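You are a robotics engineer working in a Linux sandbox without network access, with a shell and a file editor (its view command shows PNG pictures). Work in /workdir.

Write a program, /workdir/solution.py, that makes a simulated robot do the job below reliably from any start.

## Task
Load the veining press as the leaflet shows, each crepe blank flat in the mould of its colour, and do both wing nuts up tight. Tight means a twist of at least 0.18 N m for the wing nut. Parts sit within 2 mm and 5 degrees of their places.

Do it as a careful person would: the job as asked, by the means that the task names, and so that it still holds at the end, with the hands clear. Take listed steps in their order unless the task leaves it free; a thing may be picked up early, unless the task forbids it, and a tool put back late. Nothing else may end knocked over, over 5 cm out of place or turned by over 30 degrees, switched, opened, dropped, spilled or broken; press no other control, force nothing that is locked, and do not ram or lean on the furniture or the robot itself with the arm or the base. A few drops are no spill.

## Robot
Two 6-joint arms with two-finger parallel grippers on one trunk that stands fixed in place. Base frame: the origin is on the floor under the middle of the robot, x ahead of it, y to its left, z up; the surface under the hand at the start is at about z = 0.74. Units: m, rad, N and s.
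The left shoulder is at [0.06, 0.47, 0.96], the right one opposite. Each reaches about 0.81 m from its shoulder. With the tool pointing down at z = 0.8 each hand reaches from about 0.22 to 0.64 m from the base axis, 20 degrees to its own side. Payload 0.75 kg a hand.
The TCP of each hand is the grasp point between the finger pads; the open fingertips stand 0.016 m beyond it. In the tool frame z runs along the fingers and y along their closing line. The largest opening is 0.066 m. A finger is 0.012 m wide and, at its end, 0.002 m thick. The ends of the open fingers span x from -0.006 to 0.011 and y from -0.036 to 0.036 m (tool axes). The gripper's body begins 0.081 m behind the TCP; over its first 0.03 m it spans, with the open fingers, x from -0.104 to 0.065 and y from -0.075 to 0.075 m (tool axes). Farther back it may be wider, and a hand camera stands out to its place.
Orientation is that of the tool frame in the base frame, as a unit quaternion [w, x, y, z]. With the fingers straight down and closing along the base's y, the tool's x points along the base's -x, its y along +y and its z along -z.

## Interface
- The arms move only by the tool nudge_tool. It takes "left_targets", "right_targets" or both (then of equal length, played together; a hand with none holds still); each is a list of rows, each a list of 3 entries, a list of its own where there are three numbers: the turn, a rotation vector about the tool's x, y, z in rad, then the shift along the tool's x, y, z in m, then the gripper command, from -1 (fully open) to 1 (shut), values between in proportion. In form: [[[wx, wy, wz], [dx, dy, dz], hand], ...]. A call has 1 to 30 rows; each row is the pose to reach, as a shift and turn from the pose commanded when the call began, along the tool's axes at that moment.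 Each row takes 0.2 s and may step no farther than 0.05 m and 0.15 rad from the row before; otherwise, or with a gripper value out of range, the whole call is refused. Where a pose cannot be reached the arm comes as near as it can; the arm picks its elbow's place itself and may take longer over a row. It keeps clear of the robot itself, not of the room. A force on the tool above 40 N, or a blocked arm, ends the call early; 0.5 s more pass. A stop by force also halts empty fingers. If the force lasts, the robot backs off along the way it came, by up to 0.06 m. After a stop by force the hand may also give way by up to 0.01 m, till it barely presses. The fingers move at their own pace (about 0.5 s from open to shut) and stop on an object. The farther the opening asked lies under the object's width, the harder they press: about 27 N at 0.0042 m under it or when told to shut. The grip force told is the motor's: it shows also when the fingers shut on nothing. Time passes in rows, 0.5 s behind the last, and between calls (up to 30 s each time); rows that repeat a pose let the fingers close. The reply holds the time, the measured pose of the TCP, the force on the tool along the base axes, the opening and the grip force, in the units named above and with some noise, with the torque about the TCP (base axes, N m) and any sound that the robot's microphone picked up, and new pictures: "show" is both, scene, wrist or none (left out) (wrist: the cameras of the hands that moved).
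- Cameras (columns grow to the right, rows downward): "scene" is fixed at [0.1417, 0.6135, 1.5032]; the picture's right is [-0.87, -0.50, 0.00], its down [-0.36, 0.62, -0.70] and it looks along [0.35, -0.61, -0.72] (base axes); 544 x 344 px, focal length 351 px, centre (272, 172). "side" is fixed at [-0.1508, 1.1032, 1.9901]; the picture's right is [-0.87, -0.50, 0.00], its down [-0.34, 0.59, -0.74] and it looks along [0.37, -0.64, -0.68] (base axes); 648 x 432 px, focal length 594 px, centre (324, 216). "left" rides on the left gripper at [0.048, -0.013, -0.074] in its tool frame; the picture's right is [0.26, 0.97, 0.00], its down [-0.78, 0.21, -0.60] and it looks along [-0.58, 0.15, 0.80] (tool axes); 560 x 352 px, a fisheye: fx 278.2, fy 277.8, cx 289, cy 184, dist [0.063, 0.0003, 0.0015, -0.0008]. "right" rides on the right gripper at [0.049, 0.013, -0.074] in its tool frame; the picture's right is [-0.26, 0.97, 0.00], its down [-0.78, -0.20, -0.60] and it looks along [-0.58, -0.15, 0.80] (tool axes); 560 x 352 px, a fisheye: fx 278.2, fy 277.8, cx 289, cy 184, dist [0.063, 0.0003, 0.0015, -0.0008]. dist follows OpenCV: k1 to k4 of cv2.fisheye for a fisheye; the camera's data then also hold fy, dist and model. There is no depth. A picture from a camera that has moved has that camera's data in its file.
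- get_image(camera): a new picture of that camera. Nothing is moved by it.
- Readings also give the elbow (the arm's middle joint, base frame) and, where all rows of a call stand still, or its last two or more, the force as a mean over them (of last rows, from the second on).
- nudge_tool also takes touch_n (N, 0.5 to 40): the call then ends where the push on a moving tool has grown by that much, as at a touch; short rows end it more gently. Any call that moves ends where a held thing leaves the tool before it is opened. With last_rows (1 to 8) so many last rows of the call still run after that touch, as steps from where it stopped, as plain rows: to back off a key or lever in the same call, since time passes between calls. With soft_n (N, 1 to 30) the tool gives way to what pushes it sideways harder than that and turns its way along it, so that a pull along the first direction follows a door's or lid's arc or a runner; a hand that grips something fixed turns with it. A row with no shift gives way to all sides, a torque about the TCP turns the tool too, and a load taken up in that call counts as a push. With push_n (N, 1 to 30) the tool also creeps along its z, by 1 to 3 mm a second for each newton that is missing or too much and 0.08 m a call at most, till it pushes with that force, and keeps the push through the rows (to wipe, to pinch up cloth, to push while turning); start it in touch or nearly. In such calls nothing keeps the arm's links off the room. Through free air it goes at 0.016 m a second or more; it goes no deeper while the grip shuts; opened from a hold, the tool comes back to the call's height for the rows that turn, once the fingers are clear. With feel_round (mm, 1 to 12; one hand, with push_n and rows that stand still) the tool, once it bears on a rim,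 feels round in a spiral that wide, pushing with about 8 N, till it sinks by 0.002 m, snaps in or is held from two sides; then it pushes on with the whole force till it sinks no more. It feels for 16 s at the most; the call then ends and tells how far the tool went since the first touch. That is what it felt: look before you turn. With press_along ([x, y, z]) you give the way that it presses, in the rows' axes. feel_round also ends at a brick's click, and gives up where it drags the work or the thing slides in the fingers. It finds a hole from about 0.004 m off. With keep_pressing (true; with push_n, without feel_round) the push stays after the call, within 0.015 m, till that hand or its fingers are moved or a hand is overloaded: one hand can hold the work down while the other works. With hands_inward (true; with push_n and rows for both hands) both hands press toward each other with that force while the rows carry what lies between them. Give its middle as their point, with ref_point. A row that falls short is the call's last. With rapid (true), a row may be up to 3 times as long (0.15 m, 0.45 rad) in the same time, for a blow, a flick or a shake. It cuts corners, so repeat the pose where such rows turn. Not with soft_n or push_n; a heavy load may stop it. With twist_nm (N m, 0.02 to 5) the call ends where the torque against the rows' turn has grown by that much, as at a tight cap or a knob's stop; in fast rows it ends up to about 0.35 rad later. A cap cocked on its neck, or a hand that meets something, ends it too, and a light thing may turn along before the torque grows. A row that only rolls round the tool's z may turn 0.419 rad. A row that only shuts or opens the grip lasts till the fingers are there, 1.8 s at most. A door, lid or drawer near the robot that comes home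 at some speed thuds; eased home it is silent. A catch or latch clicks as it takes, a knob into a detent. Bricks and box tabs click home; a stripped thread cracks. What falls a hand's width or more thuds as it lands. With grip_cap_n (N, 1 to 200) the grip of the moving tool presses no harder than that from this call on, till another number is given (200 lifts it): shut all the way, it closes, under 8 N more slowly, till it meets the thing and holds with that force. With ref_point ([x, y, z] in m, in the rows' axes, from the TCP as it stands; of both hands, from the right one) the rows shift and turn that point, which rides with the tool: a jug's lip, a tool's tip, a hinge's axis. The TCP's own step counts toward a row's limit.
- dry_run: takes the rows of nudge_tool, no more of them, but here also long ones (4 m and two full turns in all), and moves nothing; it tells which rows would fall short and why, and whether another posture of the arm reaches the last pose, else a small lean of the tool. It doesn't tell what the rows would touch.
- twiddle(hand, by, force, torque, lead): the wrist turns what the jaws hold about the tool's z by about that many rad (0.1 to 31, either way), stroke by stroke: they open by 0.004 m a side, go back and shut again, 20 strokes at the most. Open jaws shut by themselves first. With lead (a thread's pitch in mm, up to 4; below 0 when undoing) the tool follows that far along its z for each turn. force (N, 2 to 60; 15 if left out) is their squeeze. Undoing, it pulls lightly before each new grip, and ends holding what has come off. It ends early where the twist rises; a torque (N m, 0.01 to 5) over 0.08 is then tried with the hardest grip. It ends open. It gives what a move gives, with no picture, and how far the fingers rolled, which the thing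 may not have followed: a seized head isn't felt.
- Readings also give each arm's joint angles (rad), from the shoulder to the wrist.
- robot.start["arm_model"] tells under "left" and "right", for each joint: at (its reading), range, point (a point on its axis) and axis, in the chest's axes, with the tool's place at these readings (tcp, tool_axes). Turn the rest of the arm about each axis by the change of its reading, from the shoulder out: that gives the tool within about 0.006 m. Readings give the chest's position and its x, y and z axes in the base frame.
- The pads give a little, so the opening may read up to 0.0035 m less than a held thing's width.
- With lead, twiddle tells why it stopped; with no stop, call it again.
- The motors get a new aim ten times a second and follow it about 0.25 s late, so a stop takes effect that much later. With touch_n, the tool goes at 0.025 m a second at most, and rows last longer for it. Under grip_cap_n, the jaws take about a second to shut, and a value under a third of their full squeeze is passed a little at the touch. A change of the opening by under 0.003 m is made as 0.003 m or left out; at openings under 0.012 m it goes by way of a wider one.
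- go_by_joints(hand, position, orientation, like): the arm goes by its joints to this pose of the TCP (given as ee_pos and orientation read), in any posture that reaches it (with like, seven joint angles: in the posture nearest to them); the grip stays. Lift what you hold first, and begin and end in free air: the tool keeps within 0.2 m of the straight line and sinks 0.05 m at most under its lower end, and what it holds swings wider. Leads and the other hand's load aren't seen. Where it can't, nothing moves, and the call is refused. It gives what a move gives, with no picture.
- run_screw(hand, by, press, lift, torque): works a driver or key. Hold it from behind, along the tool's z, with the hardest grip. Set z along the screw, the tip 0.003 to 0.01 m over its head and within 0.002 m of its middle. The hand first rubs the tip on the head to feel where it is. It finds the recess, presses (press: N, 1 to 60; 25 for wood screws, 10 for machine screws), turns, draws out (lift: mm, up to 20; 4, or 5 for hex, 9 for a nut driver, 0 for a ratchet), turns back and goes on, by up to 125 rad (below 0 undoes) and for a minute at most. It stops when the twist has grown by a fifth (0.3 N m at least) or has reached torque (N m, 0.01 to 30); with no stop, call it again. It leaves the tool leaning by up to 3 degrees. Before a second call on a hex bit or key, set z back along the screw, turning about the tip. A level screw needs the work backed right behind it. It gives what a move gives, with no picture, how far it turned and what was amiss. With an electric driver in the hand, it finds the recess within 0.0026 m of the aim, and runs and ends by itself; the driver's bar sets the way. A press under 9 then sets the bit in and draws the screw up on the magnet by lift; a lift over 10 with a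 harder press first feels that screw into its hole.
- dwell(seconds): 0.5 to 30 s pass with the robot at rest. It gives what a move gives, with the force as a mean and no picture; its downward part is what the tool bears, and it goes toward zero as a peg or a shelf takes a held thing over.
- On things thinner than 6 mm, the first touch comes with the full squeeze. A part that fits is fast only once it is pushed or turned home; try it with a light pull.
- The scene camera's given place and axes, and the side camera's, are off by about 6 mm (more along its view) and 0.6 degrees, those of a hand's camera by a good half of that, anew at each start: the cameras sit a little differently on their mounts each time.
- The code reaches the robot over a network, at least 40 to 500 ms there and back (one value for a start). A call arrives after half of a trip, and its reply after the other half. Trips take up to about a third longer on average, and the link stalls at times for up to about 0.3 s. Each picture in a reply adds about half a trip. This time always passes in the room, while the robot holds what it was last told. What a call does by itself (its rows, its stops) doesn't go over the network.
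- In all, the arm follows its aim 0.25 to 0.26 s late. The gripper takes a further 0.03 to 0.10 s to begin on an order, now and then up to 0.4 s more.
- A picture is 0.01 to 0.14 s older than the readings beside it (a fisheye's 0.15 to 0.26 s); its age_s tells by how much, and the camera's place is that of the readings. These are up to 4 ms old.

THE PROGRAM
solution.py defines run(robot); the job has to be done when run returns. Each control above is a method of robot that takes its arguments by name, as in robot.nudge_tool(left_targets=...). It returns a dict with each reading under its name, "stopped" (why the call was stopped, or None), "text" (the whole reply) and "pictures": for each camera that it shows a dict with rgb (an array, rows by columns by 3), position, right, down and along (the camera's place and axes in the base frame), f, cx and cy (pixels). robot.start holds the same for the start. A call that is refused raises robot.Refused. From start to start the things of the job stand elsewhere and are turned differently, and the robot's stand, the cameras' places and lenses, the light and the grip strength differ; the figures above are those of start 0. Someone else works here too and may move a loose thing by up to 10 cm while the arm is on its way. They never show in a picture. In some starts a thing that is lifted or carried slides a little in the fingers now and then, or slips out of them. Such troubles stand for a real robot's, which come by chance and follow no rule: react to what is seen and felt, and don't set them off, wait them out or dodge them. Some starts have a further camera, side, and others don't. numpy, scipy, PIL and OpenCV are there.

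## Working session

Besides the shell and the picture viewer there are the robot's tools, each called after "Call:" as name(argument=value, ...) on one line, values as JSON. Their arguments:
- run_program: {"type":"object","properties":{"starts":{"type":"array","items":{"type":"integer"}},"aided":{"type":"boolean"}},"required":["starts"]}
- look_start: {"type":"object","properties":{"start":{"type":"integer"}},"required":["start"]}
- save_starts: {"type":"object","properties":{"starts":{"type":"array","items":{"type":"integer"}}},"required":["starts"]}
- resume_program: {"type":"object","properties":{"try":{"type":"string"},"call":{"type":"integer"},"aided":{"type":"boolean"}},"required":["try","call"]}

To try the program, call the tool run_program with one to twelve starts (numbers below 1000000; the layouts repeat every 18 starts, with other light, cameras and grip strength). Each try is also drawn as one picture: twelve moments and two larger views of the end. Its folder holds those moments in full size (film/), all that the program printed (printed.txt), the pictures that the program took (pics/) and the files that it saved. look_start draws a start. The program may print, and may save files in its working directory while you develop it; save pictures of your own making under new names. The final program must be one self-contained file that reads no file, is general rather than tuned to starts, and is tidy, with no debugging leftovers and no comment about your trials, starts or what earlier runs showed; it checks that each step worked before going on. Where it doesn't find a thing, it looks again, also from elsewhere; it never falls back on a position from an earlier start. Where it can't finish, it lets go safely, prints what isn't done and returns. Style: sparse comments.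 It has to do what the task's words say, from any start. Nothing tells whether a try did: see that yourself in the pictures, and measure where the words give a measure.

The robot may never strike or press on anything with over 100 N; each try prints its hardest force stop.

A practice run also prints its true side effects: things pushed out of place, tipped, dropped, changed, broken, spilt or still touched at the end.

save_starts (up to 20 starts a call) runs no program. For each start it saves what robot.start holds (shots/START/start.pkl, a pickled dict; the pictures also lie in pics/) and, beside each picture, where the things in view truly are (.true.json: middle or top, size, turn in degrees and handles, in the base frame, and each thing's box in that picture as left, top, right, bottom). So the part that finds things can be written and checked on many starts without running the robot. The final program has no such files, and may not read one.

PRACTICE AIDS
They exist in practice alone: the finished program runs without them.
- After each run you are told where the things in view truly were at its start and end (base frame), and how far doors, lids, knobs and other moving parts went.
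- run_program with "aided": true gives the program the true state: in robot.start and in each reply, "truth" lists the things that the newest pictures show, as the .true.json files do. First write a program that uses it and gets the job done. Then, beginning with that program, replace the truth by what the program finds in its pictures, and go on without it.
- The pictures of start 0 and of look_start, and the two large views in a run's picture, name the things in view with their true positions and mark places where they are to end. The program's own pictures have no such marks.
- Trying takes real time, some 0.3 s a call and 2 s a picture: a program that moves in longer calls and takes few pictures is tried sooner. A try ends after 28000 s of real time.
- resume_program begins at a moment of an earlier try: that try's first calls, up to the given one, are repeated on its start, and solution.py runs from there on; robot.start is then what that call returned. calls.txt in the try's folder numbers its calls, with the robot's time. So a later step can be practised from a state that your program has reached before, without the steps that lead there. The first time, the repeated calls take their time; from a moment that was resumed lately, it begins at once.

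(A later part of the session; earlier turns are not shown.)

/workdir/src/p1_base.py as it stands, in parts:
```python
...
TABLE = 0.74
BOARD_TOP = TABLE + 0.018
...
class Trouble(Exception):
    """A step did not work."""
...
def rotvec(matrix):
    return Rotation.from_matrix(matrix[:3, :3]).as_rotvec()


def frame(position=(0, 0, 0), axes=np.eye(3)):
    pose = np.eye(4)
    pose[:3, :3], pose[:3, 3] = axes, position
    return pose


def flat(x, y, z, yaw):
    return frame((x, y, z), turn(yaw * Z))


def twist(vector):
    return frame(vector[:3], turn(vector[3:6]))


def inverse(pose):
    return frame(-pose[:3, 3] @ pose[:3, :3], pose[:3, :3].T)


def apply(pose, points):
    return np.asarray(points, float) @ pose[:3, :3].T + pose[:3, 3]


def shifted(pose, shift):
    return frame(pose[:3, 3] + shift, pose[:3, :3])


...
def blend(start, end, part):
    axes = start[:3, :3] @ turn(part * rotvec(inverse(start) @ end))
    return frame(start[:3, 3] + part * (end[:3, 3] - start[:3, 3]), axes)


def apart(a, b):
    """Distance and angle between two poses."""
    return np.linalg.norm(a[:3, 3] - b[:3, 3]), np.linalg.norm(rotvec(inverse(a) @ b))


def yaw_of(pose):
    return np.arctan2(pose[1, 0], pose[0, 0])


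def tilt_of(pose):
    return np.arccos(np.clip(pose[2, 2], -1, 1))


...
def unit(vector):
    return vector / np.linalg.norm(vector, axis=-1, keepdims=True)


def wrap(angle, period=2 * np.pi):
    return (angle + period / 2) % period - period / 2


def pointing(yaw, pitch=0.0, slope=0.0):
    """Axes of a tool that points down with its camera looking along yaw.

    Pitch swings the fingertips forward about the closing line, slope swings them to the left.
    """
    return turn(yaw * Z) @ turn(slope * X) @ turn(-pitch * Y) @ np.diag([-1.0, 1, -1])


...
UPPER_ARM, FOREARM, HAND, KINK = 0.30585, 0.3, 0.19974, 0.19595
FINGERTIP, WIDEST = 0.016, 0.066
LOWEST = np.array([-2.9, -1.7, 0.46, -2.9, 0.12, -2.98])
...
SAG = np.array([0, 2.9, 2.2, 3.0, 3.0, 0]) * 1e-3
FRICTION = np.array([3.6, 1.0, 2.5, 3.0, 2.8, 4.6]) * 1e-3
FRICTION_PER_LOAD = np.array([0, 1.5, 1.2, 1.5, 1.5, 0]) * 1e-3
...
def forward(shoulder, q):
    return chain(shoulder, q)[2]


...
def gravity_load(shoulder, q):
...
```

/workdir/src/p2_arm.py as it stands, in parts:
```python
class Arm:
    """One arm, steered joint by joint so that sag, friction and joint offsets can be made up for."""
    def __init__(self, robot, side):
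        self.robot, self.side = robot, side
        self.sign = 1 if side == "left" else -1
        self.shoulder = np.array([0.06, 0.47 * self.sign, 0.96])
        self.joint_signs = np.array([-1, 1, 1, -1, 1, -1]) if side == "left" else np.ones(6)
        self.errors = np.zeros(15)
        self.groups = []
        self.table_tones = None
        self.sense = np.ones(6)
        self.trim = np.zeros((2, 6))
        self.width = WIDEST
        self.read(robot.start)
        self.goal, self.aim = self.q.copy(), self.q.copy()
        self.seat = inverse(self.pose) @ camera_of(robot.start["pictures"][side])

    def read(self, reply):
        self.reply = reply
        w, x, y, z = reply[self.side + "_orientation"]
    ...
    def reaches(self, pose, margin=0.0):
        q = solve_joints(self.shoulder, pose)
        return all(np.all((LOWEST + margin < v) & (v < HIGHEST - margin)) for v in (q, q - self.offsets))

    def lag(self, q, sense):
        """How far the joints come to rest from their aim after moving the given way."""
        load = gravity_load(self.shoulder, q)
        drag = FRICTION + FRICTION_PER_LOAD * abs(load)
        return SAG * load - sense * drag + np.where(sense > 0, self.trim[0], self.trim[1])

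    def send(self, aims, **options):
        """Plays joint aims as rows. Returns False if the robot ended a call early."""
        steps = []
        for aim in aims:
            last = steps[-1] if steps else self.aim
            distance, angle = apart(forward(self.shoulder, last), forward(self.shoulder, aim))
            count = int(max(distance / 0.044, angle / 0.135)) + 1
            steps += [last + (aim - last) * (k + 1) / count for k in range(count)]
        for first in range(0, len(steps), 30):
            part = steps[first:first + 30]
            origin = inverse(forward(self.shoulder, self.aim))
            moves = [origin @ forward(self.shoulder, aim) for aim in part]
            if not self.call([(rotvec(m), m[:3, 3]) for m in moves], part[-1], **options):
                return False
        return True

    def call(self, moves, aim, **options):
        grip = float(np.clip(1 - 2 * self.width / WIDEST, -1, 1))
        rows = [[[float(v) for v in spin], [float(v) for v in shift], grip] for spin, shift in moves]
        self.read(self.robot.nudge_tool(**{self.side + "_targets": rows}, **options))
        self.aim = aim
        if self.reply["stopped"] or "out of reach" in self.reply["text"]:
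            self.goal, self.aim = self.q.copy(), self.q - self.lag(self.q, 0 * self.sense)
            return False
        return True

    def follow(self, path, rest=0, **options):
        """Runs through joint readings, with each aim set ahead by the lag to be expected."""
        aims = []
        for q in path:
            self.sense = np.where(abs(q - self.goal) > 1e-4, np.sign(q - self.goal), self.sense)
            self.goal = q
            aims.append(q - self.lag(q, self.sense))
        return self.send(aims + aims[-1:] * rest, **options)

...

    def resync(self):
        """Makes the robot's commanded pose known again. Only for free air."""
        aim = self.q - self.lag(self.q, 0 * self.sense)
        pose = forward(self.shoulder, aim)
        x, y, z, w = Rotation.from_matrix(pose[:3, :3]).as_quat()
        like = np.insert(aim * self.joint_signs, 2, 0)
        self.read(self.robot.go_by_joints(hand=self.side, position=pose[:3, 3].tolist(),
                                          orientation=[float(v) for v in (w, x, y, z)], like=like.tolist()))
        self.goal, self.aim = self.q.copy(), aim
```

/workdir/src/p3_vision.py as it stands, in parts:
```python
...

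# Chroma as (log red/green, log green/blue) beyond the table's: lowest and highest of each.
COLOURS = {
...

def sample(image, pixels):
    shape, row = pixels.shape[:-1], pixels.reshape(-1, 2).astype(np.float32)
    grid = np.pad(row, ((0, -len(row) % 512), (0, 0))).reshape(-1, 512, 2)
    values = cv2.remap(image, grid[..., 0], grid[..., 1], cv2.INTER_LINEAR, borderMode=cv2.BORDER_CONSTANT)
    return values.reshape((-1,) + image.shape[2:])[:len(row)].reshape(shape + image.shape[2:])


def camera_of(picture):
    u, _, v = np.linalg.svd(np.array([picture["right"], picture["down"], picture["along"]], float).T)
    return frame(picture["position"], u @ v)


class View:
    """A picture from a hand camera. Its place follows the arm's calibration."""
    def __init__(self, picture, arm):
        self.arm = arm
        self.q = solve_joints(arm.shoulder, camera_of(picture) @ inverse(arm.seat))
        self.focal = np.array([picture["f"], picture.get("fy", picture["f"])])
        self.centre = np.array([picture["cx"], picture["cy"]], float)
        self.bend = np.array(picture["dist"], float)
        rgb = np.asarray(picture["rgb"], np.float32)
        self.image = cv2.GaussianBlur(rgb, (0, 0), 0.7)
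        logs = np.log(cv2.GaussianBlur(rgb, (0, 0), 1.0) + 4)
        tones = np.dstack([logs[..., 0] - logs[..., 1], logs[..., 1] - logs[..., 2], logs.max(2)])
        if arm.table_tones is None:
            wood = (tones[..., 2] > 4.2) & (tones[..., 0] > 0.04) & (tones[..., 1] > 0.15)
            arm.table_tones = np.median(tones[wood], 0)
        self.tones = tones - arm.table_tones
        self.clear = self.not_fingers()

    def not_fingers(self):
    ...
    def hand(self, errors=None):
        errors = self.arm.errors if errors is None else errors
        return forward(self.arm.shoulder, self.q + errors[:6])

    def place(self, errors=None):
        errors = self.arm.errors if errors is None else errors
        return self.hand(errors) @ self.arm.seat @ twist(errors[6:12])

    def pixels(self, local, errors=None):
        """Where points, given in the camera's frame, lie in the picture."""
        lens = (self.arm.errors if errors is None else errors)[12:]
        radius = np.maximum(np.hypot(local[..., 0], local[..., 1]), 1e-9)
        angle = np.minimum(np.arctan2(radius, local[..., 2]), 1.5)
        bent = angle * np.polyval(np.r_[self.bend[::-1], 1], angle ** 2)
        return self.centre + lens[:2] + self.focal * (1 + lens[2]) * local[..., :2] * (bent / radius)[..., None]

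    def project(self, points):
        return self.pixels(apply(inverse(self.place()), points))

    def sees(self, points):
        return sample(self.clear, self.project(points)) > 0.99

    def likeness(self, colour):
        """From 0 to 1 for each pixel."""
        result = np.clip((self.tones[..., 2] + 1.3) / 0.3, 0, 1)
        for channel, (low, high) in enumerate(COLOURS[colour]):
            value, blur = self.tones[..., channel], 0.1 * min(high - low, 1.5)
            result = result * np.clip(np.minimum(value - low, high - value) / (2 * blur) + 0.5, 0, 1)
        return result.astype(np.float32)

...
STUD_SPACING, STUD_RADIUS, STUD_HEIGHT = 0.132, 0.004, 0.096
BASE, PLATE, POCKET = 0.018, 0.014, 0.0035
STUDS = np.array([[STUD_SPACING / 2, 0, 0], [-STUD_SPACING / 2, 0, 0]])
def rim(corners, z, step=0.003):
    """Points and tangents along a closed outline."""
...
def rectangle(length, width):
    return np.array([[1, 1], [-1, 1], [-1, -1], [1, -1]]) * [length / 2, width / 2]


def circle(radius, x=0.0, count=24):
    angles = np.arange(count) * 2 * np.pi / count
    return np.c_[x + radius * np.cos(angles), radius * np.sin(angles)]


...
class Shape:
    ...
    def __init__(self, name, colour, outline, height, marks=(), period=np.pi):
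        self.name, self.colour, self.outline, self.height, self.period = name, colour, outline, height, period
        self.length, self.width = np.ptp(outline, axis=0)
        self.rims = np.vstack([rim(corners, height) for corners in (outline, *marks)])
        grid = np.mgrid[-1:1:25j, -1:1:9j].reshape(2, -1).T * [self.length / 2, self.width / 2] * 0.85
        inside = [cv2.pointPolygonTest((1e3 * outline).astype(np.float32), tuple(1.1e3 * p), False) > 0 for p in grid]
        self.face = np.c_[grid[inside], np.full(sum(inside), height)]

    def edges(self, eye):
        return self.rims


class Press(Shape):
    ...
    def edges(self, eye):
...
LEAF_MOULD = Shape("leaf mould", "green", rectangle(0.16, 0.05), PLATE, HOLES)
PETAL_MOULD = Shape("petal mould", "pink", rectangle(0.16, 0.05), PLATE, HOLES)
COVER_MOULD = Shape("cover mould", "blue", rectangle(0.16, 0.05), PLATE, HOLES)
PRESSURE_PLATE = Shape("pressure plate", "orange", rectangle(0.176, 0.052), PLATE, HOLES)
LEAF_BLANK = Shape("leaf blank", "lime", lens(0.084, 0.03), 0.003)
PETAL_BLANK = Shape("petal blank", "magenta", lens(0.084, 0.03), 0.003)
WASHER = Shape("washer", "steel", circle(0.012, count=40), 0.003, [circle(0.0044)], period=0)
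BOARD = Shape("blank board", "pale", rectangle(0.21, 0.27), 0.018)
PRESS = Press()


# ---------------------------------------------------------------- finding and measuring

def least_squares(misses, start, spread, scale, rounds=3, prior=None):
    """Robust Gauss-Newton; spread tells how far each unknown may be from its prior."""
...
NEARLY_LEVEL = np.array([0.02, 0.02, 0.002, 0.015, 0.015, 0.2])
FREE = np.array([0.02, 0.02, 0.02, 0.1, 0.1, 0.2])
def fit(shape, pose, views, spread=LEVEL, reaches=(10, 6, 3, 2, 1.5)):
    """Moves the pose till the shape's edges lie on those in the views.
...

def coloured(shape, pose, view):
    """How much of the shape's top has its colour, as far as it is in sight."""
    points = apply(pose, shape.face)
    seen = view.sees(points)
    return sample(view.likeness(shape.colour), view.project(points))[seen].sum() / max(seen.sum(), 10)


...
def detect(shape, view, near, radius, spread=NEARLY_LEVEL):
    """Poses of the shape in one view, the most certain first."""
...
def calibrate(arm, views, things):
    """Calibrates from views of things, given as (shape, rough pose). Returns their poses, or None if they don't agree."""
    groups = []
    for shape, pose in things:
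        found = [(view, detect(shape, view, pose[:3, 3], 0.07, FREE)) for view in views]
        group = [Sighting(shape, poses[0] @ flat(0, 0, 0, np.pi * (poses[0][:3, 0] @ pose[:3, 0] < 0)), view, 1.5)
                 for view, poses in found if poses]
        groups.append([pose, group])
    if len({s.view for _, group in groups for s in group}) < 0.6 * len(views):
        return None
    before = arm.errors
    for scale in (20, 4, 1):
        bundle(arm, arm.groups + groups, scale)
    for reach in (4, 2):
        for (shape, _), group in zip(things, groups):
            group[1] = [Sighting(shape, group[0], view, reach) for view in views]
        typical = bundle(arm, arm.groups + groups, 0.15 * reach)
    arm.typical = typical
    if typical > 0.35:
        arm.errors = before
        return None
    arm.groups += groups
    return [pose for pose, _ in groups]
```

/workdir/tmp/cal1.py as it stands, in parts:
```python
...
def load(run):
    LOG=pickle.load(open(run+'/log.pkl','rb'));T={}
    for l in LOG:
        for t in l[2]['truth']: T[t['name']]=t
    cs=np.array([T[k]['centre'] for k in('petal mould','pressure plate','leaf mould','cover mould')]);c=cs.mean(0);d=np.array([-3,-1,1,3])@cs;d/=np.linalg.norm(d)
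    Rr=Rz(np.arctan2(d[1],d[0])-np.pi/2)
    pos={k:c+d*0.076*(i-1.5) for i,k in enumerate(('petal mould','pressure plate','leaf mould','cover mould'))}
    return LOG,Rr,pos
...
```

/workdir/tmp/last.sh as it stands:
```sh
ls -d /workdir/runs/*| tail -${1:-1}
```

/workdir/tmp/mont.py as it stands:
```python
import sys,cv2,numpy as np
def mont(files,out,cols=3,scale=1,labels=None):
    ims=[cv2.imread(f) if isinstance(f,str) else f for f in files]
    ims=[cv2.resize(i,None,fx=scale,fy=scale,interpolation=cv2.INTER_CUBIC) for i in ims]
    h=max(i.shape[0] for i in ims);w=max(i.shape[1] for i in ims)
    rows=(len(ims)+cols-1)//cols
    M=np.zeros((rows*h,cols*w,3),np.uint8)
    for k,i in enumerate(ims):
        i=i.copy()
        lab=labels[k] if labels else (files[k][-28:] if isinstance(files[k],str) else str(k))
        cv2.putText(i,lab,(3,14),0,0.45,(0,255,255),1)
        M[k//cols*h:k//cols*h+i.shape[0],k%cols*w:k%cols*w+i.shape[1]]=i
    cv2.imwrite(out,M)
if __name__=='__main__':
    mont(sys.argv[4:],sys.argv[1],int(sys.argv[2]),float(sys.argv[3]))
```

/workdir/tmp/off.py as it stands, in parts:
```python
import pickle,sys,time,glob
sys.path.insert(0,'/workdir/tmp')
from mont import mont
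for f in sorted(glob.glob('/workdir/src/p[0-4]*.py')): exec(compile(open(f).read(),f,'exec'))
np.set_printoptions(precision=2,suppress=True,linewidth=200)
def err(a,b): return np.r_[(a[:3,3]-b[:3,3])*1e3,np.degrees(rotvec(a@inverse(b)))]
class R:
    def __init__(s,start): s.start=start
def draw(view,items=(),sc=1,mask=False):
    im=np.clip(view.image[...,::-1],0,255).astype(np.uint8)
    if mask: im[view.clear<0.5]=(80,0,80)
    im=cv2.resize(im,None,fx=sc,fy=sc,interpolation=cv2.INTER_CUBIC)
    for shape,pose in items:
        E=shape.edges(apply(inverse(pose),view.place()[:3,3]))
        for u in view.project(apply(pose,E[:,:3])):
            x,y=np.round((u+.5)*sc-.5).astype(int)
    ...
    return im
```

```bash
cd /workdir && cat $(sh tmp/last.sh)/dbg.txt; python3 -c "
import pickle,numpy as np,sys
S=pickle.load(open(sys.argv[1]+'/log.pkl','rb'))
for m in ('gauss1','gauss2','pulse','pulse1'): print(m,np.round(np.sqrt(np.mean([s[3]**2 for s in S if s[0]==m and s[2]>1],0)),1))
" $(sh tmp/last.sh)
```

```text
gauss1 2.38/0.72/0.21  0.55/0.38/0.22  1.19/0.47/0.20  0.94/1.21/0.26  1.96/0.81/0.19  2.07/0.44/0.31 | drift 0.37/0.01 [-0.9   2.12 -1.99 -0.11 -3.32  1.76]
gauss1 1.01/0.11/0.47  0.19/0.80/0.14  2.37/2.82/0.54  1.17/1.19/0.14  2.33/1.79/0.42  0.54/1.21/0.32 | drift 0.61/0.11 [-0.13 -0.73  1.89  0.19 -6.32 -1.43]
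gauss1 2.16/0.06/0.20  0.07/0.98/0.16  1.85/1.78/0.36  1.67/0.27/0.24  0.91/0.74/0.26  1.97/1.51/0.51 | drift 0.26/0.09 [ 0.11  1.5  -2.82 -0.32 -1.72  3.81]
gauss1 0.88/0.62/0.22  0.46/0.44/0.33  1.50/0.07/0.26  1.03/2.12/0.50  0.92/1.72/0.19  1.55/0.44/0.35 | drift 0.17/0.06 [-0.25 -0.87  0.02 -1.04  0.94 -0.66]
gauss1 1.39/0.59/0.52  0.46/3.29/0.21  2.12/4.94/0.60  2.82/3.58/0.55  0.29/1.73/0.43  1.57/2.33/0.27 | drift 0.21/0.07 [-2.44 -1.51  4.4  -0.38 -5.76 -1.82]
gauss1 0.25/0.07/0.58  2.73/1.84/0.13  0.99/2.77/0.26  0.65/1.52/0.32  1.35/0.93/0.36  2.17/3.90/0.45 | drift 0.92/0.12 [-1.33 -0.95 -5.66  2.29 -0.18 -2.12]
gauss2 1.90/0.12/0.19  1.03/0.88/0.27  0.66/1.76/0.16  1.95/0.14/0.20  2.31/0.03/0.16  0.95/1.36/0.23 | drift 0.55/0.18 [-0.21 -0.45  2.38  3.76  1.58  0.41]
gauss2 1.19/0.41/0.19  1.27/3.21/0.35  1.27/1.30/0.27  1.11/1.47/0.17  0.83/0.11/0.07  1.09/1.09/0.02 | drift 0.46/0.01 [ 0.13  0.95  3.77  2.57 -4.74  0.89]
gauss2 2.32/0.50/0.14  0.50/0.42/0.06  0.74/1.67/0.22  1.95/0.61/0.44  2.70/3.53/0.61  1.59/1.69/0.28 | drift 0.42/0.05 [ 1.49 -3.12  2.82  1.41 -1.55  1.08]
gauss2 0.68/1.23/0.16  0.76/0.12/0.24  0.30/0.25/0.09  1.82/2.82/0.13  1.30/1.89/0.29  0.20/2.14/0.14 | drift 0.58/0.18 [ 0.2   0.36  0.26  1.35  3.42 -0.36]
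gauss2 0.87/0.78/0.18  1.10/0.96/0.12  1.32/0.44/0.30  1.96/1.95/0.38  0.88/1.20/0.12  0.74/1.90/0.28 | drift 0.25/0.07 [-1.55  1.68  1.99  2.24  1.75 -4.07]
gauss2 1.53/0.57/0.52  0.66/1.52/0.15  0.58/1.77/0.46  0.34/0.50/0.19  1.20/3.49/0.44  0.87/1.43/0.11 | drift 0.23/0.10 [ 1.03 -0.48 -4.22  2.99  5.9   0.4 ]
pulse 0.96/1.11/0.15  1.17/1.20/0.15  2.27/2.05/0.64  0.67/2.38/0.26  1.48/0.23/0.47  1.53/0.23/0.46 | drift 0.21/0.05 [0. 0. 0. 0. 0. 0.]
pulse 1.34/0.57/0.29  1.38/1.07/0.29  2.75/2.17/0.47  1.48/2.05/0.21  0.43/0.86/0.22  0.31/0.76/0.21 | drift 0.22/0.04 [0. 0. 0. 0. 0. 0.]
pulse 1.96/0.07/0.60  0.57/0.65/0.17  1.39/0.44/0.29  2.24/0.04/0.30  1.34/0.01/0.45  0.38/0.16/0.13 | drift 0.26/0.11 [0. 0. 0. 0. 0. 0.]
pulse 2.82/0.03/0.30  0.62/0.07/0.17  0.67/0.05/0.13  0.83/0.68/0.18  1.19/0.65/0.27  1.17/0.07/0.49 | drift 0.22/0.01 [0. 0. 0. 0. 0. 0.]
pulse 1.23/0.11/0.27  0.99/1.07/0.43  1.92/1.64/0.38  1.38/1.16/0.33  0.33/0.84/0.20  0.74/0.65/0.22 | drift 0.23/0.05 [0. 0. 0. 0. 0. 0.]
pulse 1.60/0.85/0.32  2.37/0.04/0.46  1.20/0.09/0.17  0.30/0.22/0.16  1.51/0.25/0.21  1.56/0.95/0.38 | drift 1.25/0.38 [0. 0. 0. 0. 0. 0.]
pulse1 1.07/0.64/0.20  0.81/0.82/0.13  0.79/1.06/0.20  0.92/0.27/0.24  0.57/1.88/0.12  1.14/0.02/0.18 | drift 0.42/0.05 [0. 0. 0. 0. 0. 0.]
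pulse1 2.07/0.89/0.03  2.27/1.47/0.34  1.54/0.10/0.18  0.75/0.19/0.14  0.96/1.55/0.21  0.83/0.69/0.29 | drift 0.20/0.04 [0. 0. 0. 0. 0. 0.]
pulse1 2.80/0.56/0.27  1.69/1.39/0.28  1.12/2.29/0.20  1.57/0.82/0.29  0.43/0.85/0.18  0.73/1.32/0.32 | drift 0.27/0.04 [0. 0. 0. 0. 0. 0.]
pulse1 1.30/0.07/0.24  1.17/0.95/0.29  0.68/1.02/0.30  0.93/0.44/0.20  1.20/0.10/0.31  0.63/1.13/0.17 | drift 0.20/0.01 [0. 0. 0. 0. 0. 0.]
pulse1 1.77/0.97/0.22  2.10/1.13/0.30  1.75/3.01/0.21  1.01/1.10/0.13  0.34/0.52/0.05  0.17/0.24/0.03 | drift 0.12/0.04 [0. 0. 0. 0. 0. 0.]
pulse1 1.40/0.66/0.12  1.48/0.15/0.21  1.36/0.24/0.20  1.18/0.24/0.10  1.19/0.23/0.14  1.67/0.44/0.43 | drift 0.33/0.05 [0. 0. 0. 0. 0. 0.]
gauss1 [1.8 3.1 5.9 1.4 4.6 2.9]
gauss2 [1.7 5.1 5.7 1.6 3.6 2. ]
pulse [1.4 1.3 3.1 3.6 3.9 2.4]
pulse1 [1.3 1.4 2.5 1.7 3.4 1.7]
```

```bash
cd /workdir && cat > tmp/t4.py <<'E'
exec(open('/workdir/tmp/off.py').read())
SH={s.name:s for s in(LEAF_MOULD,PETAL_MOULD,COVER_MOULD,PRESSURE_PLATE,PRESS,BOARD,LEAF_BLANK,PETAL_BLANK,WASHER)}
C=pickle.load(open('tmp/cal.pkl','rb'));acc={}
for (d,side),(e,res) in C.items():
    start,S,things=pickle.load(open(d+'/log.pkl','rb'))
    A=Arm(R(start),side);A.errors=e;V=[View(p,A) for tag,s,q,p in S if s==side]
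    for v in V:
        for n,p in res:
            P=apply(p,SH[n].face)
            if n=='washer': P=apply(p,rim(circle(0.008),0.003)[:,:3])
            ok=v.sees(P)
            if ok.mean()>0.5: acc.setdefault(n,[]).append(np.percentile(sample(v.tones,v.project(P[ok])),[20,50,80],axis=0))
        g=np.mgrid[0.3:0.72:0.02,-0.1:0.1:0.02].reshape(2,-1).T;P=np.c_[g,np.full(len(g),.74)];P=P[P[:,0]<0.42];ok=v.sees(P)
        if ok.sum()>15: acc.setdefault('table',[]).append(np.percentile(sample(v.tones,v.project(P[ok])),[20,50,80],axis=0))
for n,a in acc.items():
    a=np.array(a);print('%-15s'%n,len(a),*[np.r_[np.percentile(a[:,0,c],3),np.percentile(a[:,1,c],[3,50,97]),np.percentile(a[:,2,c],97)] for c in range(3)])
import json
for f in glob.glob('shots/*/pics/*.true.json'):
    for t in json.load(open(f))['things']:
        if 'leaflet' in t['name']: print(f[6:8],t['centre'],t['size'],t['yaw'],t['tilt'],t['foot_top_z'])
E
python3 tmp/t4.py | awk '!s[$0]++' | head -30
```

```text
press base      37 [0.04 0.06 0.09 0.12 0.14] [-0.    0.03  0.12  0.18  0.22] [0.02 0.05 0.19 0.27 0.31]
leaf mould      79 [-0.66 -0.64 -0.59 -0.53 -0.5 ] [0.06 0.08 0.13 0.17 0.22] [-0.17 -0.03  0.09  0.23  0.26]
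petal mould     46 [0.05 0.09 0.15 0.19 0.23] [-0.46 -0.45 -0.42 -0.4  -0.3 ] [-0.01  0.19  0.27  0.37  0.4 ]
cover mould     72 [-0.52 -0.51 -0.48 -0.43 -0.42] [-0.53 -0.52 -0.48 -0.43 -0.42] [-0.26  0.12  0.26  0.37  0.38]
pressure plate  76 [-0.    0.02  0.06  0.09  0.11] [-0.04 -0.02  0.03  0.09  0.13] [-0.1   0.08  0.18  0.29  0.32]
table           10 [0.   0.01 0.01 0.02 0.03] [0.02 0.03 0.05 0.06 0.09] [-0.1  -0.08 -0.01  0.18  0.19]
leaf blank      53 [-0.64 -0.63 -0.59 -0.55 -0.47] [1.39 2.1  2.36 2.52 2.64] [-0.06  0.02  0.13  0.23  0.26]
petal blank     61 [0.75 0.86 1.03 1.37 1.47] [-1.2  -1.12 -0.89 -0.75 -0.61] [0.13 0.19 0.33 0.44 0.47]
washer          78 [-0.19 -0.19 -0.17 -0.13 -0.11] [-0.38 -0.38 -0.32 -0.24 -0.22] [-0.47 -0.43  0.29  0.52  0.53]
blank board     60 [-0.08 -0.07 -0.06 -0.05 -0.03] [-0.12 -0.1  -0.04 -0.01  0.01] [0.05 0.11 0.25 0.35 0.39]
```

```bash
cd /workdir && python3 - <<'E'
import pickle,glob
for d in glob.glob('runs/01[01]_*'):
    for t in pickle.load(open(d+'/log.pkl','rb'))[2]:
        if 'leaflet' in t['name'] or 'mould board' in t['name']: print({k:v for k,v in t.items() if k!='box'})
E
python3 - <<'E'
import cv2,sys
sys.path.insert(0,'/workdir/tmp')
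from mont import mont
mont([f'/workdir/shots/{n}/pics/000_scene.png' for n in (2,4,7,12,15,16)],'/workdir/tmp/m2.png',3)
E
```

```text
{'name': 'mould board', 'centre': [0.525, 0.34, 0.753], 'size': [0.2, 0.296, 0.026], 'yaw': -71.0, 'tilt': 0, 'foot_top_z': [0.74, 0.766]}
{'name': 'veining press leaflet', 'centre': [0.847, 0.067, 0.873], 'size': [0.42, 0.193, 0.265], 'yaw': -89.0, 'tilt': 0, 'foot_top_z': [0.74, 1.005]}
{'name': 'mould board', 'centre': [0.535, 0.384, 0.753], 'size': [0.2, 0.296, 0.026], 'yaw': -80.0, 'tilt': 0, 'foot_top_z': [0.74, 0.766]}
{'name': 'veining press leaflet', 'centre': [0.84, 0.07, 0.873], 'size': [0.42, 0.193, 0.265], 'yaw': -90.0, 'tilt': 0, 'foot_top_z': [0.74, 1.005]}
{'name': 'mould board', 'centre': [0.571, 0.251, 0.753], 'size': [0.2, 0.296, 0.026], 'yaw': -92.0, 'tilt': 0, 'foot_top_z': [0.74, 0.766]}
{'name': 'veining press leaflet', 'centre': [0.845, -0.021, 0.873], 'size': [0.42, 0.193, 0.265], 'yaw': -92.0, 'tilt': 0, 'foot_top_z': [0.74, 1.005]}
{'name': 'mould board', 'centre': [0.522, 0.278, 0.753], 'size': [0.2, 0.296, 0.026], 'yaw': -117.0, 'tilt': 0, 'foot_top_z': [0.74, 0.766]}
{'name': 'veining press leaflet', 'centre': [0.848, 0.051, 0.873], 'size': [0.42, 0.193, 0.265], 'yaw': -91.0, 'tilt': 0, 'foot_top_z': [0.74, 1.005]}
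{'name': 'mould board', 'centre': [0.523, 0.26, 0.753], 'size': [0.2, 0.296, 0.026], 'yaw': -96.0, 'tilt': 0, 'foot_top_z': [0.74, 0.766]}
{'name': 'veining press leaflet', 'centre': [0.841, -0.025, 0.873], 'size': [0.42, 0.193, 0.265], 'yaw': -90.0, 'tilt': 0, 'foot_top_z': [0.74, 1.005]}
```

View /workdir/tmp/m2.png

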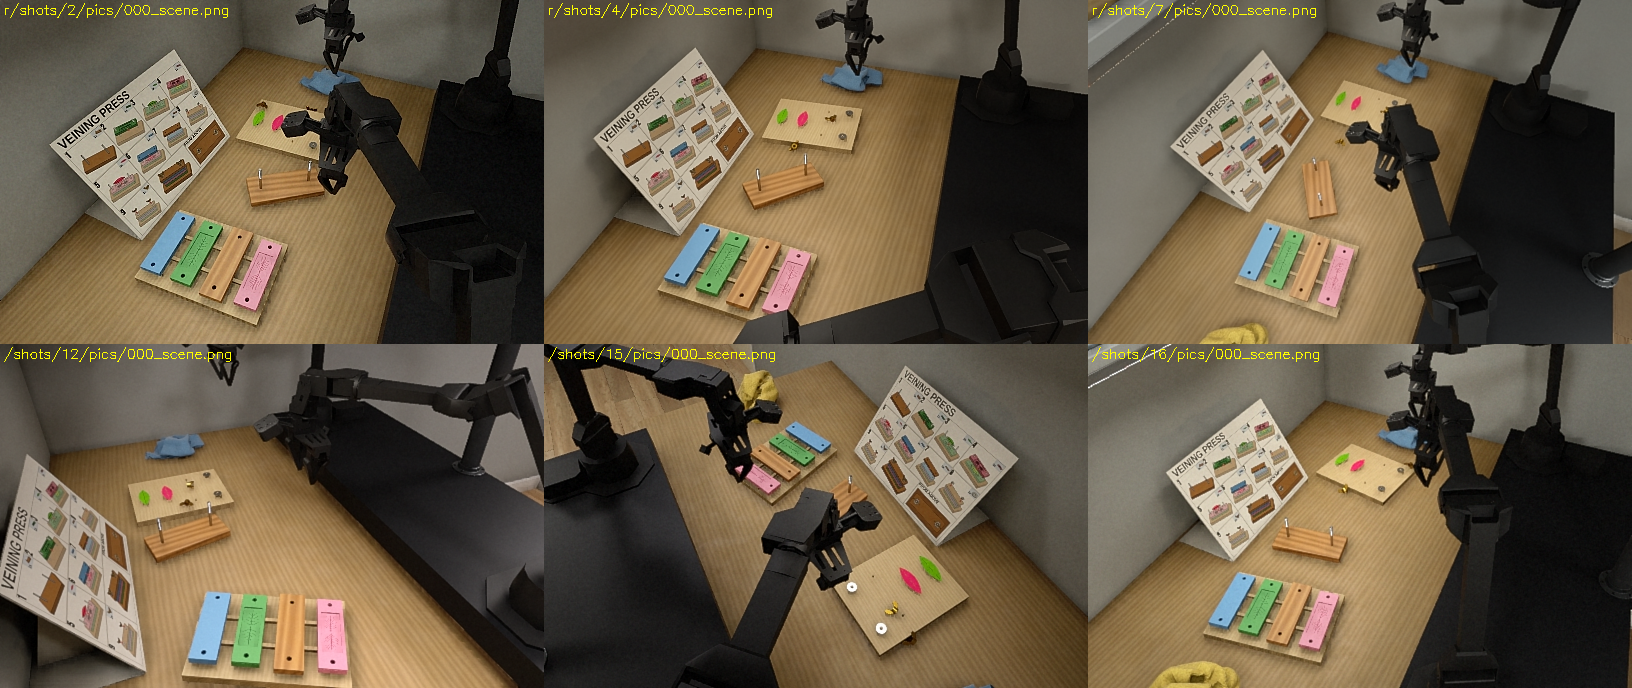

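```bash
cd /workdir && python3 - <<'E'
s=open('/workdir/src/p3_vision.py').read()
a=s.index('# Chroma as');b=s.index('def sample')
s=s[:a]+'''# Redness and yellowness beyond the table's, from log ratios of the channels: lowest and highest of each.
COLOURS = {
    "green": ((-1.0, -0.38), (-0.15, 0.7)),
    "pink": ((0.12, 0.6), (-0.75, -0.22)),
    "blue": ((-0.6, -0.2), (-0.8, -0.3)),
    "lime": ((-3.0, -0.7), (0.9, 6.0)),
    "magenta": ((0.8, 5.0), (-2.5, -0.45)),
    "orange": ((0.02, 0.17), (-0.12, 0.45)),
    "pale": ((-0.1, -0.022), (-0.17, 0.07)),
    "steel": ((-0.2, 0.05), (-0.55, -0.17)),
    "brass": ((-0.8, 0.2), (0.36, 6.0)),
}


'''+s[b:]
s=s.replace("""        self.tones = tones - arm.table_tones
""","""        self.tones = tones - arm.table_tones
        self.tones[..., 0] -= 0.3 * self.tones[..., 1]
""")
s=s.replace("""    def likeness(self, colour):""","""    def hide(self, points):
        \"\"\"Leaves out what lies behind a held thing.\"\"\"
        hull = cv2.convexHull(np.round(self.project(points)).astype(np.int32))
        cv2.fillConvexPoly(self.clear, hull, 0)
        cv2.polylines(self.clear, [hull], True, 0, 9)

    def likeness(self, colour):""")
s=s.replace("""        self.face = np.c_[grid[inside], np.full(sum(inside), height)]
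""","""        self.face = np.c_[grid[inside], np.full(sum(inside), height)]
        self.hull = np.vstack([rim(outline, z, 0.01)[:, :3] for z in (0, height)])
""")
open('/workdir/src/p3_vision.py','w').write(s)

s=open('/workdir/src/p2_arm.py').read()
a=s.index('    def lag(self');b=s.index('    def send(')
s=s[:a]+'''    def resting(self, q):
        """The aim that holds the joints here with no load on their friction."""
        return q - SAG * gravity_load(self.shoulder, q) - self.trim

    def drag(self, q):
        return FRICTION + FRICTION_PER_LOAD * abs(gravity_load(self.shoulder, q))

'''+s[b:]
s=s.replace("self.q - self.lag(self.q, 0 * self.sense)","self.resting(self.q)")
s=s.replace("        self.sense = np.ones(6)\n        self.trim = np.zeros((2, 6))\n","        self.trim = np.zeros(6)\n")
a=s.index('    def follow(');b=s.index('    def resync(')
s=s[:a]+'''    def follow(self, path, ease=True, **options):
        """Runs through joint readings, each aim set ahead against the friction, and eases off at the end."""
        aims = []
        for q in path:
            aims.append(self.resting(q) + self.drag(q) * np.clip((q - self.goal) / 3e-4, -1, 1))
            self.goal = q
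        return self.send(aims + [self.resting(self.goal)] * ease, **options)

    def between(self, start, end):
        """Joint readings along a straight line."""
        distance, angle = apart(start, end)
        count = int(max(distance / 0.01, angle / 0.05)) + 1
        return [self.joints(blend(start, end, (k + 1) / count)) for k in range(count)]

    def run_through(self, path, step=0.04, **options):
        """Follows a path at so much a row, starting and ending gently."""
        path = np.array([self.goal] + list(path))
        poses = [forward(self.shoulder, q) for q in path]
        lengths = np.cumsum([0] + [max(d, a * 0.32) + 1e-7 for d, a in map(apart, poses, poses[1:])])
        for count in range(1, 400):
            speeds = np.minimum(step, np.minimum(0.012 * np.arange(1, count + 1), 0.003 * np.arange(count, 0, -1) ** 1.6))
            if speeds.sum() >= lengths[-1]:
                break
        marks = np.cumsum(speeds) * lengths[-1] / speeds.sum()
        return self.follow(np.array([np.interp(marks, lengths, joint) for joint in path.T]).T, **options)

    def line(self, pose, step=0.04, **options):
        return self.run_through(self.between(self.target, pose), step, **options)

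    def settle(self, pose, within=0.001, point=(0, 0, 0), tries=10):
        """Jogs the joints till a point of the tool is at its place. Only for free air."""
        self.goal = self.joints(pose)
        gain, last = np.full(6, 1.0), np.zeros(6)
        for _ in range(tries):
            off = apply(self.pose, point) - apply(pose, point)
            if np.linalg.norm(off * [1, 1, 0.6]) < within and apart(self.pose, pose)[1] < 0.003 + 4 * within:
                break
            miss = self.goal - self.q
            way = np.sign(miss) * (abs(miss) > [0.0006, 0.0007, 0.0009, 0.0015, 0.0015, 0.002])
            gain, last = gain + 0.25 * (way * last > 0) - 0.15 * (way * last < 0), way
            rest = self.resting(self.goal)
            if not self.send([rest + gain * way * self.drag(self.goal), rest]):
                return False
        return True

    def grip(self, width, force=200):
        self.width = width
        return self.send([self.aim] * 2, grip_cap_n=force)

    def look(self):
        """A picture taken while the arm stood still."""
        for _ in range(4):
            before = self.pose
            self.send([self.aim], show="wrist")
            distance, angle = apart(before, self.pose)
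            if distance < 0.0004 and angle < 0.0015:
                break
        self.view = View(self.reply["pictures"][self.side], self)
        return self.view

'''+s[b:]
s=s.replace("""camera_of(robot.start["pictures"][side])
""","""camera_of(robot.start["pictures"][side])
        self.view = None
        self.held = None
""")
open('/workdir/src/p2_arm.py','w').write(s)
s=open('/workdir/src/p1_base.py').read()
s=s.replace("FRICTION = np.array([3.6, 1.0, 2.5, 3.0, 2.8, 4.6]) * 1e-3","FRICTION = np.array([5.5, 1.5, 3.0, 4.5, 5.0, 6.0]) * 1e-3")
open('/workdir/src/p1_base.py','w').write(s)
E
cat > src/p5_bench.py <<'E'
# ---------------------------------------------------------------- getting about

def hand_points(opening):
    """Points on the outside of the hand, in the tool frame."""
    points = [(x, side * (opening / 2 + y), FINGERTIP - back)
              for back in np.r_[0:0.03:0.005, 0.03:0.1:0.012] for side in (1, -1)
              for x in np.linspace(-0.006 - 0.1 * back, 0.006 + 0.2 * back, 3) for y in (0, 0.002 + 0.41 * back)]
    body = np.mgrid[-0.104:0.065:13j, -0.075:0.075:11j, -0.081:-0.081:1j].reshape(3, -1).T
    sides = [rim(rectangle(0.169, 0.15) - [0.0195, 0], z, 0.025)[:, :3] for z in (-0.11, -0.14)]
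    return np.vstack([points, body, *sides])


def block(pose, length, width, height):
    return inverse(pose), np.array([length / 2, width / 2, height])


FIXTURES = [block(flat(0, 0, TABLE, 0), 0.36, 2.0, 0.03)]
LEAFLET_FOOT, LEAFLET_NORMAL = np.array([0.74, 0, TABLE]), unit(np.array([-0.81, 0, 0.58]))


def clearance(points, blocks):
    """The least distance from the table, the leaflet and some blocks."""
    least = min((points[:, 2] - TABLE).min(), ((points - LEAFLET_FOOT) @ LEAFLET_NORMAL).min())
    for to_block, size in blocks:
        local = apply(to_block, points)
        local[:, :2] = abs(local[:, :2])
        beyond = local - size
        least = min(least, (np.linalg.norm(np.maximum(beyond, 0), axis=1) + np.minimum(beyond.max(1), 0)).min())
    return least


class Bench:
    """The two arms and what is known about the things on the table."""

    def __init__(self, robot):
        self.left, self.right = Arm(robot, "left"), Arm(robot, "right")
        self.parked = set()
        self.press = self.board = None
        self.loose = {}
        self.stack = BASE
        self.random = np.random.default_rng(0)

    def blocks(self, without=None):
        blocks = list(FIXTURES)
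        if self.press is not None:
            blocks += [block(self.press, 0.2, 0.09, BASE), block(self.press, 0.176, 0.052, self.stack)]
            if without is not PRESS:
                blocks += [block(self.press @ frame(stud), 0.012, 0.012, STUD_HEIGHT) for stud in STUDS]
        if self.board is not None:
            blocks.append(block(self.board, BOARD.length, BOARD.width, BOARD.height))
            blocks += [block(self.board @ frame((x, y, 0)), *size) for x, y, *size in BOARD_FITTINGS]
        return blocks + [block(pose, shape.length, shape.width, shape.height)
                         for shape, pose in self.loose.items() if shape is not without]

    def outside(self, arm):
        points = hand_points(max(arm.opening, arm.width))
        return points if arm.held is None else np.vstack([points, apply(arm.held[1], arm.held[0].hull)])

    def take_turn(self, arm):
        """Gets the other arm out of the way."""
        other = self.left if arm is self.right else self.right
        if other not in self.parked:
            self.parked.add(other)
            self.move(other, frame((0.33, 0.41 * other.sign, 1.0), pointing(0)))
        self.parked.discard(arm)

    def travel(self, arm, pose):
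        self.take_turn(arm)
        self.move(arm, pose)

    def move(self, arm, pose):
        """Goes to a pose, no higher over things than needed."""
        points, blocks, start = self.outside(arm), self.blocks(), arm.target
        margin = min(0.02, *(clearance(apply(end, points), blocks) - 0.002 for end in (start, pose)))
        for height in min(start[2, 3], pose[2, 3]) + np.arange(0, 0.26, 0.02):
            first, second = (self.raised(arm, end, height) for end in (start, pose))
            across = list(np.linspace(arm.joints(first), arm.joints(second), 25))
            if all(clearance(apply(forward(arm.shoulder, q + arm.offsets), points), blocks) > margin for q in across):
                break
        if not arm.run_through(arm.between(start, first) + across + arm.between(second, pose)):
            arm.resync()
            raise Trouble(f"the {arm.side} arm was stopped on its way")

    @staticmethod
    def raised(arm, pose, height):
        pose = shifted(pose, max(height - pose[2, 3], 0) * Z)
        wrist = pose[:3, 3] - HAND * pose[:3, 2] - arm.shoulder
        spare = np.sqrt(max(STRETCH ** 2 - wrist[2] ** 2, 0)) / np.hypot(*wrist[:2])
        return shifted(pose, min(spare - 1, 0) * wrist * [1, 1, 0])

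    # ------------------------------------------------------------ looking

    def viewpoints(self, arm, points, distances, lean=0.3, count=60):
        """Random poses from which the hand camera has the points in sight, the best first."""
        middle, blocks, outside = points.mean(0), self.blocks(), self.outside(arm)
        radial = np.arctan2(*(middle - arm.shoulder)[1::-1])
        camera, found = arm.seat @ twist(arm.errors[6:12]), []
        for _ in range(40 * count):
            yaw, pitch, slope, ahead, aside = self.random.uniform(-1, 1, 5)
            axes = pointing(radial + 2.2 * yaw, lean * pitch, lean * slope)
            wide = 0.25 if arm.held is None else 0.9
            sight = unit(np.array([-0.35 - 0.35 * ahead, wide * aside + 0.08 * arm.sign, 1]))
            pose = frame(middle - axes @ (camera[:3, 3] + self.random.uniform(*distances) * sight), axes)
            if not arm.reaches(pose, 0.04):
                continue
            share = np.mean(sample(arm.view.clear, arm.view.pixels(apply(inverse(pose @ camera), points))) > 0.99)
            if share > 0.6 and clearance(apply(pose, outside), blocks) > 0.025 and apply(pose, outside)[:, 2].min() > TABLE + 0.055:
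                found.append((share, pose))
                if len(found) == count:
                    break
        return sorted(found, key=lambda item: -item[0])

    def peer(self, arm, pose):
        self.travel(arm, pose)
        return self.snap(arm)

    @staticmethod
    def snap(arm):
        view = arm.look()
        if arm.held is not None:
            view.hide(apply(view.hand() @ arm.held[1], arm.held[0].hull))
        return view

    def views_of(self, arm, points, distances, count=2):
        """Pictures of some points from different sides, with little travel."""
        middle, views = points.mean(0), []
        for lean in (0.3, 0.6, 0.9):
            options = self.viewpoints(arm, points, distances, lean)
            if len(options) > 15:
                break
        for _ in range(count if options else 0):
            def merit(option):
                share, pose = option
                sight = unit((pose @ arm.seat)[:3, 3] - middle)
                apart_by = min([np.linalg.norm(sight - unit(v.place()[:3, 3] - middle)) for v in views] + [0.7])
                return 2 * share + 1.5 * apart_by + 0.5 * sight[2] - 0.1 * abs(arm.joints(pose) - arm.goal).max()
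            views.append(self.peer(arm, max(options, key=merit)[1]))
        return views

    def measure(self, arm, shape, pose, spread=FREE, count=2):
        """The pose of a thing, from near by; None if it isn't about there."""
        size = max(shape.length, shape.width)
        points = apply(pose, shape.edges(np.ones(3))[::5, :3])
        views = self.views_of(arm, points, (0.12 + 0.3 * size, 0.15 + 0.6 * size), count)
        for view in views:
            for guess in detect(shape, view, pose[:3, 3], 0.03, spread)[:1]:
                result, matched, _ = fit(shape, like(guess, pose, shape), views, spread, (6, 3, 2, 1.5))
                if matched > 0.6:
                    return result
        return None

    def survey(self, arm, near):
        """Yields pictures of a place, then of all the table that the arm can see."""
        spots = [near[:2], near[:2]] + [(x, y * arm.sign) for x, y in ((0.55, 0.3), (0.58, 0.05), (0.35, 0.0), (0.33, 0.3), (0.55, 0.48))] * 2
        for x, y in spots:
            patch = np.c_[circle(0.1, count=12) + [x, y], np.full(12, BOARD_TOP)]
            yield from self.views_of(arm, patch, (0.27, 0.36), 1)

    def find(self, arm, shape, near, spread=FREE):
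        """Looks for a thing where it was, then farther and farther away, and measures it."""
        for view in self.survey(arm, near):
            below = view.place() @ np.r_[0, -0.05, 0.27, 1]
            for guess in detect(shape, view, np.r_[below[:2], near[2]], 0.25, spread):
                pose = self.measure(arm, shape, guess, spread)
                if pose is not None:
                    return pose
        raise Trouble(f"the {shape.name} was not found")

    def calibrate(self, arm, shapes, near):
        """Views things that lie level at a known height from many postures. Returns their poses."""
        for view in self.survey(arm, near):
            things = [(shape, flat(*poses[0][:2, 3], near[2], yaw_of(poses[0]))) for shape in shapes
                      for poses in [detect(shape, view, near, 0.25, FREE)] if poses]
            if len(things) < len(shapes):
                continue
            points = np.vstack([apply(pose, shape.rims[::7, :3]) for shape, pose in things])
            size = np.linalg.norm(points - points.mean(0), axis=1).max()
            options = [pose for _, pose in self.viewpoints(arm, points, (0.08 + size, 0.19 + size), 0.5, 120)[:80]]
            joints = np.array([arm.joints(pose) for pose in options]) * [1, 1, 1, 1, 1, 0.5]
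            chosen = [0]
            while len(chosen) < 11:
                chosen.append(np.argmax(np.linalg.norm(joints[:, None] - joints[chosen], axis=2).min(1)))
            views = [self.peer(arm, options[k]) for k in sorted(chosen, key=lambda k: joints[k, 5])]
            poses = calibrate(arm, views, things)
            if poses is not None:
                return poses
        raise Trouble(f"the {arm.side} camera could not be calibrated")


E
python3 - <<'E'
s=open('/workdir/src/p1_base.py').read()
s=s.replace("FINGERTIP, WIDEST = 0.016, 0.066","FINGERTIP, WIDEST, STRETCH = 0.016, 0.066, 0.597")
open('/workdir/src/p1_base.py','w').write(s)
s=open('/workdir/src/p3_vision.py').read()
s=s.replace("""PRESS = Press()
""","""PRESS = Press()

# Stands and pegs on the blank board: x, y, length, width, top.
BOARD_FITTINGS = ([(x, y, size, size, 0.031) for x in (0.06, -0.06) for y, size in ((-0.1, 0.018), (-0.035, 0.007))]
                  + [(0, y, 0.05, 0.016, 0.026) for y in (0.035, 0.1)])
""")
s=s.replace("""def coloured(""","""def like(pose, other, shape):
    \"\"\"The same pose of a symmetric thing, turned to be nearest to another.\"\"\"
    angle = yaw_of(inverse(pose) @ other)
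    return pose @ flat(0, 0, 0, angle - wrap(angle, shape.period) if shape.period else angle)


def coloured(""")
s=s.replace("poses[0] @ flat(0, 0, 0, np.pi * (poses[0][:3, 0] @ pose[:3, 0] < 0))","like(poses[0], pose, shape)")
open('/workdir/src/p3_vision.py','w').write(s)
E
cat > dev/dbg.py <<'E'
import pickle as _pk, time as _tm, traceback as _tb
np.set_printoptions(precision=2,suppress=True,linewidth=200)
_F=open('dbg.txt','w');STORE=[];VIEWS=[];_T=[0.0];NC=[0]
def D(*a): print('%4.0f #%d'%(_T[0],NC[0]),*a,file=_F,flush=True)
def err(a,b): return np.r_[(a[:3,3]-b[:3,3])*1e3,np.degrees(rotvec(a@inverse(b)))]
def P6(p): return 'None' if p is None else '(%.1f %.1f %.1f yaw %.1f tilt %.1f)'%(*(p[:3,3]*1e3),np.degrees(yaw_of(p)),np.degrees(tilt_of(p)))
def extra(o): return [l for l in o['text'].split('\n') if not l.startswith(('left_','right_','time','chest','left joints','right joints'))]
def dump(x=None): _pk.dump(dict(store=STORE,views=VIEWS,x=x),open('log.pkl','wb'))
_read=Arm.read
def _r(self,reply):
    _read(self,reply)
    if reply is not self.robot.start: NC[0]+=1
    _T[0]=reply['time']
    if reply['stopped'] or 'out of reach' in reply['text']: D('  STOP',self.side,reply['stopped'],extra(reply))
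    for side,p in (reply.get('pictures') or {}).items():
        if side==self.side: VIEWS.append(dict(n=NC[0],side=side,pic=p,errors=self.errors.copy(),seat=getattr(self,'seat',None),tones=self.table_tones,opening=self.opening))
Arm.read=_r
def trace(cls,name,show=lambda r:P6(r) if isinstance(r,np.ndarray) else str(r)[:60]):
    f=getattr(cls,name)
    def g(self,*a,**k):
        d=' '.join(getattr(x,'name',getattr(x,'side','')) for x in a).strip()
        try: r=f(self,*a,**k)
        except Trouble as e: D(name,d,'TROUBLE',e);raise
        D(name,d,'->',show(r));return r
    setattr(cls,name,g)
def guarded(f):
    def run(robot):
        t=_tm.process_time()
        try: f(robot)
        except Exception: D(_tb.format_exc())
        D('cpu %.0f'%(_tm.process_time()-t));dump()
    return run
E
cat > dev/e10.py <<'E'
trace(Bench,'measure');trace(Bench,'find');trace(Bench,'calibrate',lambda r:[P6(p) for p in r])
@guarded
def run(robot):
    B=Bench(robot);L,R=B.left,B.right
    for A in (L,R): A.resync()
    B.press=None
    for A,shapes,near in ((L,[LEAF_MOULD,PETAL_MOULD,COVER_MOULD],[0.53,0.3,0.766]),(R,[BOARD],[0.58,-0.28,0.74])):
        B.travel(A,frame((0.36,0.28*A.sign,1.0),pointing(0)));B.snap(A)
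        B.calibrate(A,shapes,np.array(near));D('typ %.2f'%A.typical,A.errors[:12]*1e3,A.errors[12:])
        p=B.find(A,PRESS,np.array([0.55,0.0,0.74]),NEARLY_LEVEL)
        B.press=p
        if A is L: B.find(A,PRESSURE_PLATE,np.array(near))
        else:
            for s in (LEAF_BLANK,WASHER): B.find(A,s,np.array([0.58,-0.28,0.766]))
E
cat > build.sh <<'E'
#!/bin/sh
cd /workdir; cat src/p[1-8]*.py "$@" > solution.py; python3 -m py_compile solution.py
E
./build.sh dev/dbg.py dev/e10.py
```

```text
(no output)
```

Call:
run_program(starts=[12])

```text
start 12: the program ran to its end; ended at 289 s after 118 calls; force stops 0; side effects: none; picture: runs/014_start12/film.png
truly, at the start (base frame, m): veining press base middle [0.602, -0.088, 0.788], turned 11.0 degrees; leaf mould middle [0.556, 0.261, 0.773], turned -117.0 degrees; wired leaf blank middle [0.681, -0.296, 0.767], turned -89.0 degrees; petal mould middle [0.42, 0.329, 0.773], turned -117.0 degrees; wired petal blank middle [0.616, -0.297, 0.767], turned -89.0 degrees; cover mould middle [0.624, 0.227, 0.773], turned -117.0 degrees; pressure plate middle [0.488, 0.295, 0.773], turned -117.0 degrees; thick washer middle [0.48, -0.238, 0.767], turned -89.0 degrees; thick washer middle [0.482, -0.358, 0.767], turned -89.0 degrees; wing nut middle [0.575, -0.22, 0.766], turned 158.0 degrees; wing nut middle [0.542, -0.318, 0.766], turned -102.0 degrees; mould board middle [0.522, 0.278, 0.753], turned -117.0 degrees; blank board middle [0.581, -0.297, 0.755], turned -89.0 degrees; blue linen napkin middle [0.527, -0.61, 0.76], its own corners [[0.514, -0.612, 0.741], [0.455, -0.666, 0.741], [0.544, -0.642, 0.787], [0.643, -0.587, 0.741]], 16% lying open
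truly, at the end (base frame, m): veining press base middle [0.602, -0.088, 0.788], turned 11.0 degrees; leaf mould middle [0.556, 0.261, 0.773], turned -117.0 degrees; wired leaf blank middle [0.681, -0.296, 0.767], turned -89.0 degrees; petal mould middle [0.42, 0.329, 0.773], turned -117.0 degrees; wired petal blank middle [0.616, -0.297, 0.767], turned -89.0 degrees; cover mould middle [0.624, 0.227, 0.773], turned -117.0 degrees; pressure plate middle [0.488, 0.295, 0.773], turned -117.0 degrees; thick washer middle [0.48, -0.238, 0.767], turned -89.0 degrees; thick washer middle [0.482, -0.358, 0.767], turned -89.0 degrees; wing nut middle [0.575, -0.22, 0.766], turned 158.0 degrees; wing nut middle [0.542, -0.318, 0.766], turned -102.0 degrees; blank board middle [0.581, -0.297, 0.755], turned -89.0 degrees; mould board middle [0.522, 0.278, 0.753], turned -117.0 degrees; blue linen napkin middle [0.527, -0.61, 0.76], its own corners [[0.514, -0.612, 0.741], [0.455, -0.666, 0.741], [0.544, -0.642, 0.787], [0.643, -0.587, 0.741]], 16% lying open; yellow t-shirt middle [0.568, 0.568, 0.775], its own corners (two of the hem, then the upper outer ends) [[0.628, 0.593, 0.741], [0.578, 0.546, 0.741], [0.464, 0.58, 0.742], [0.544, 0.608, 0.741]], the middle of its top edge [0.553, 0.589, 0.817], 17% lying open
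```

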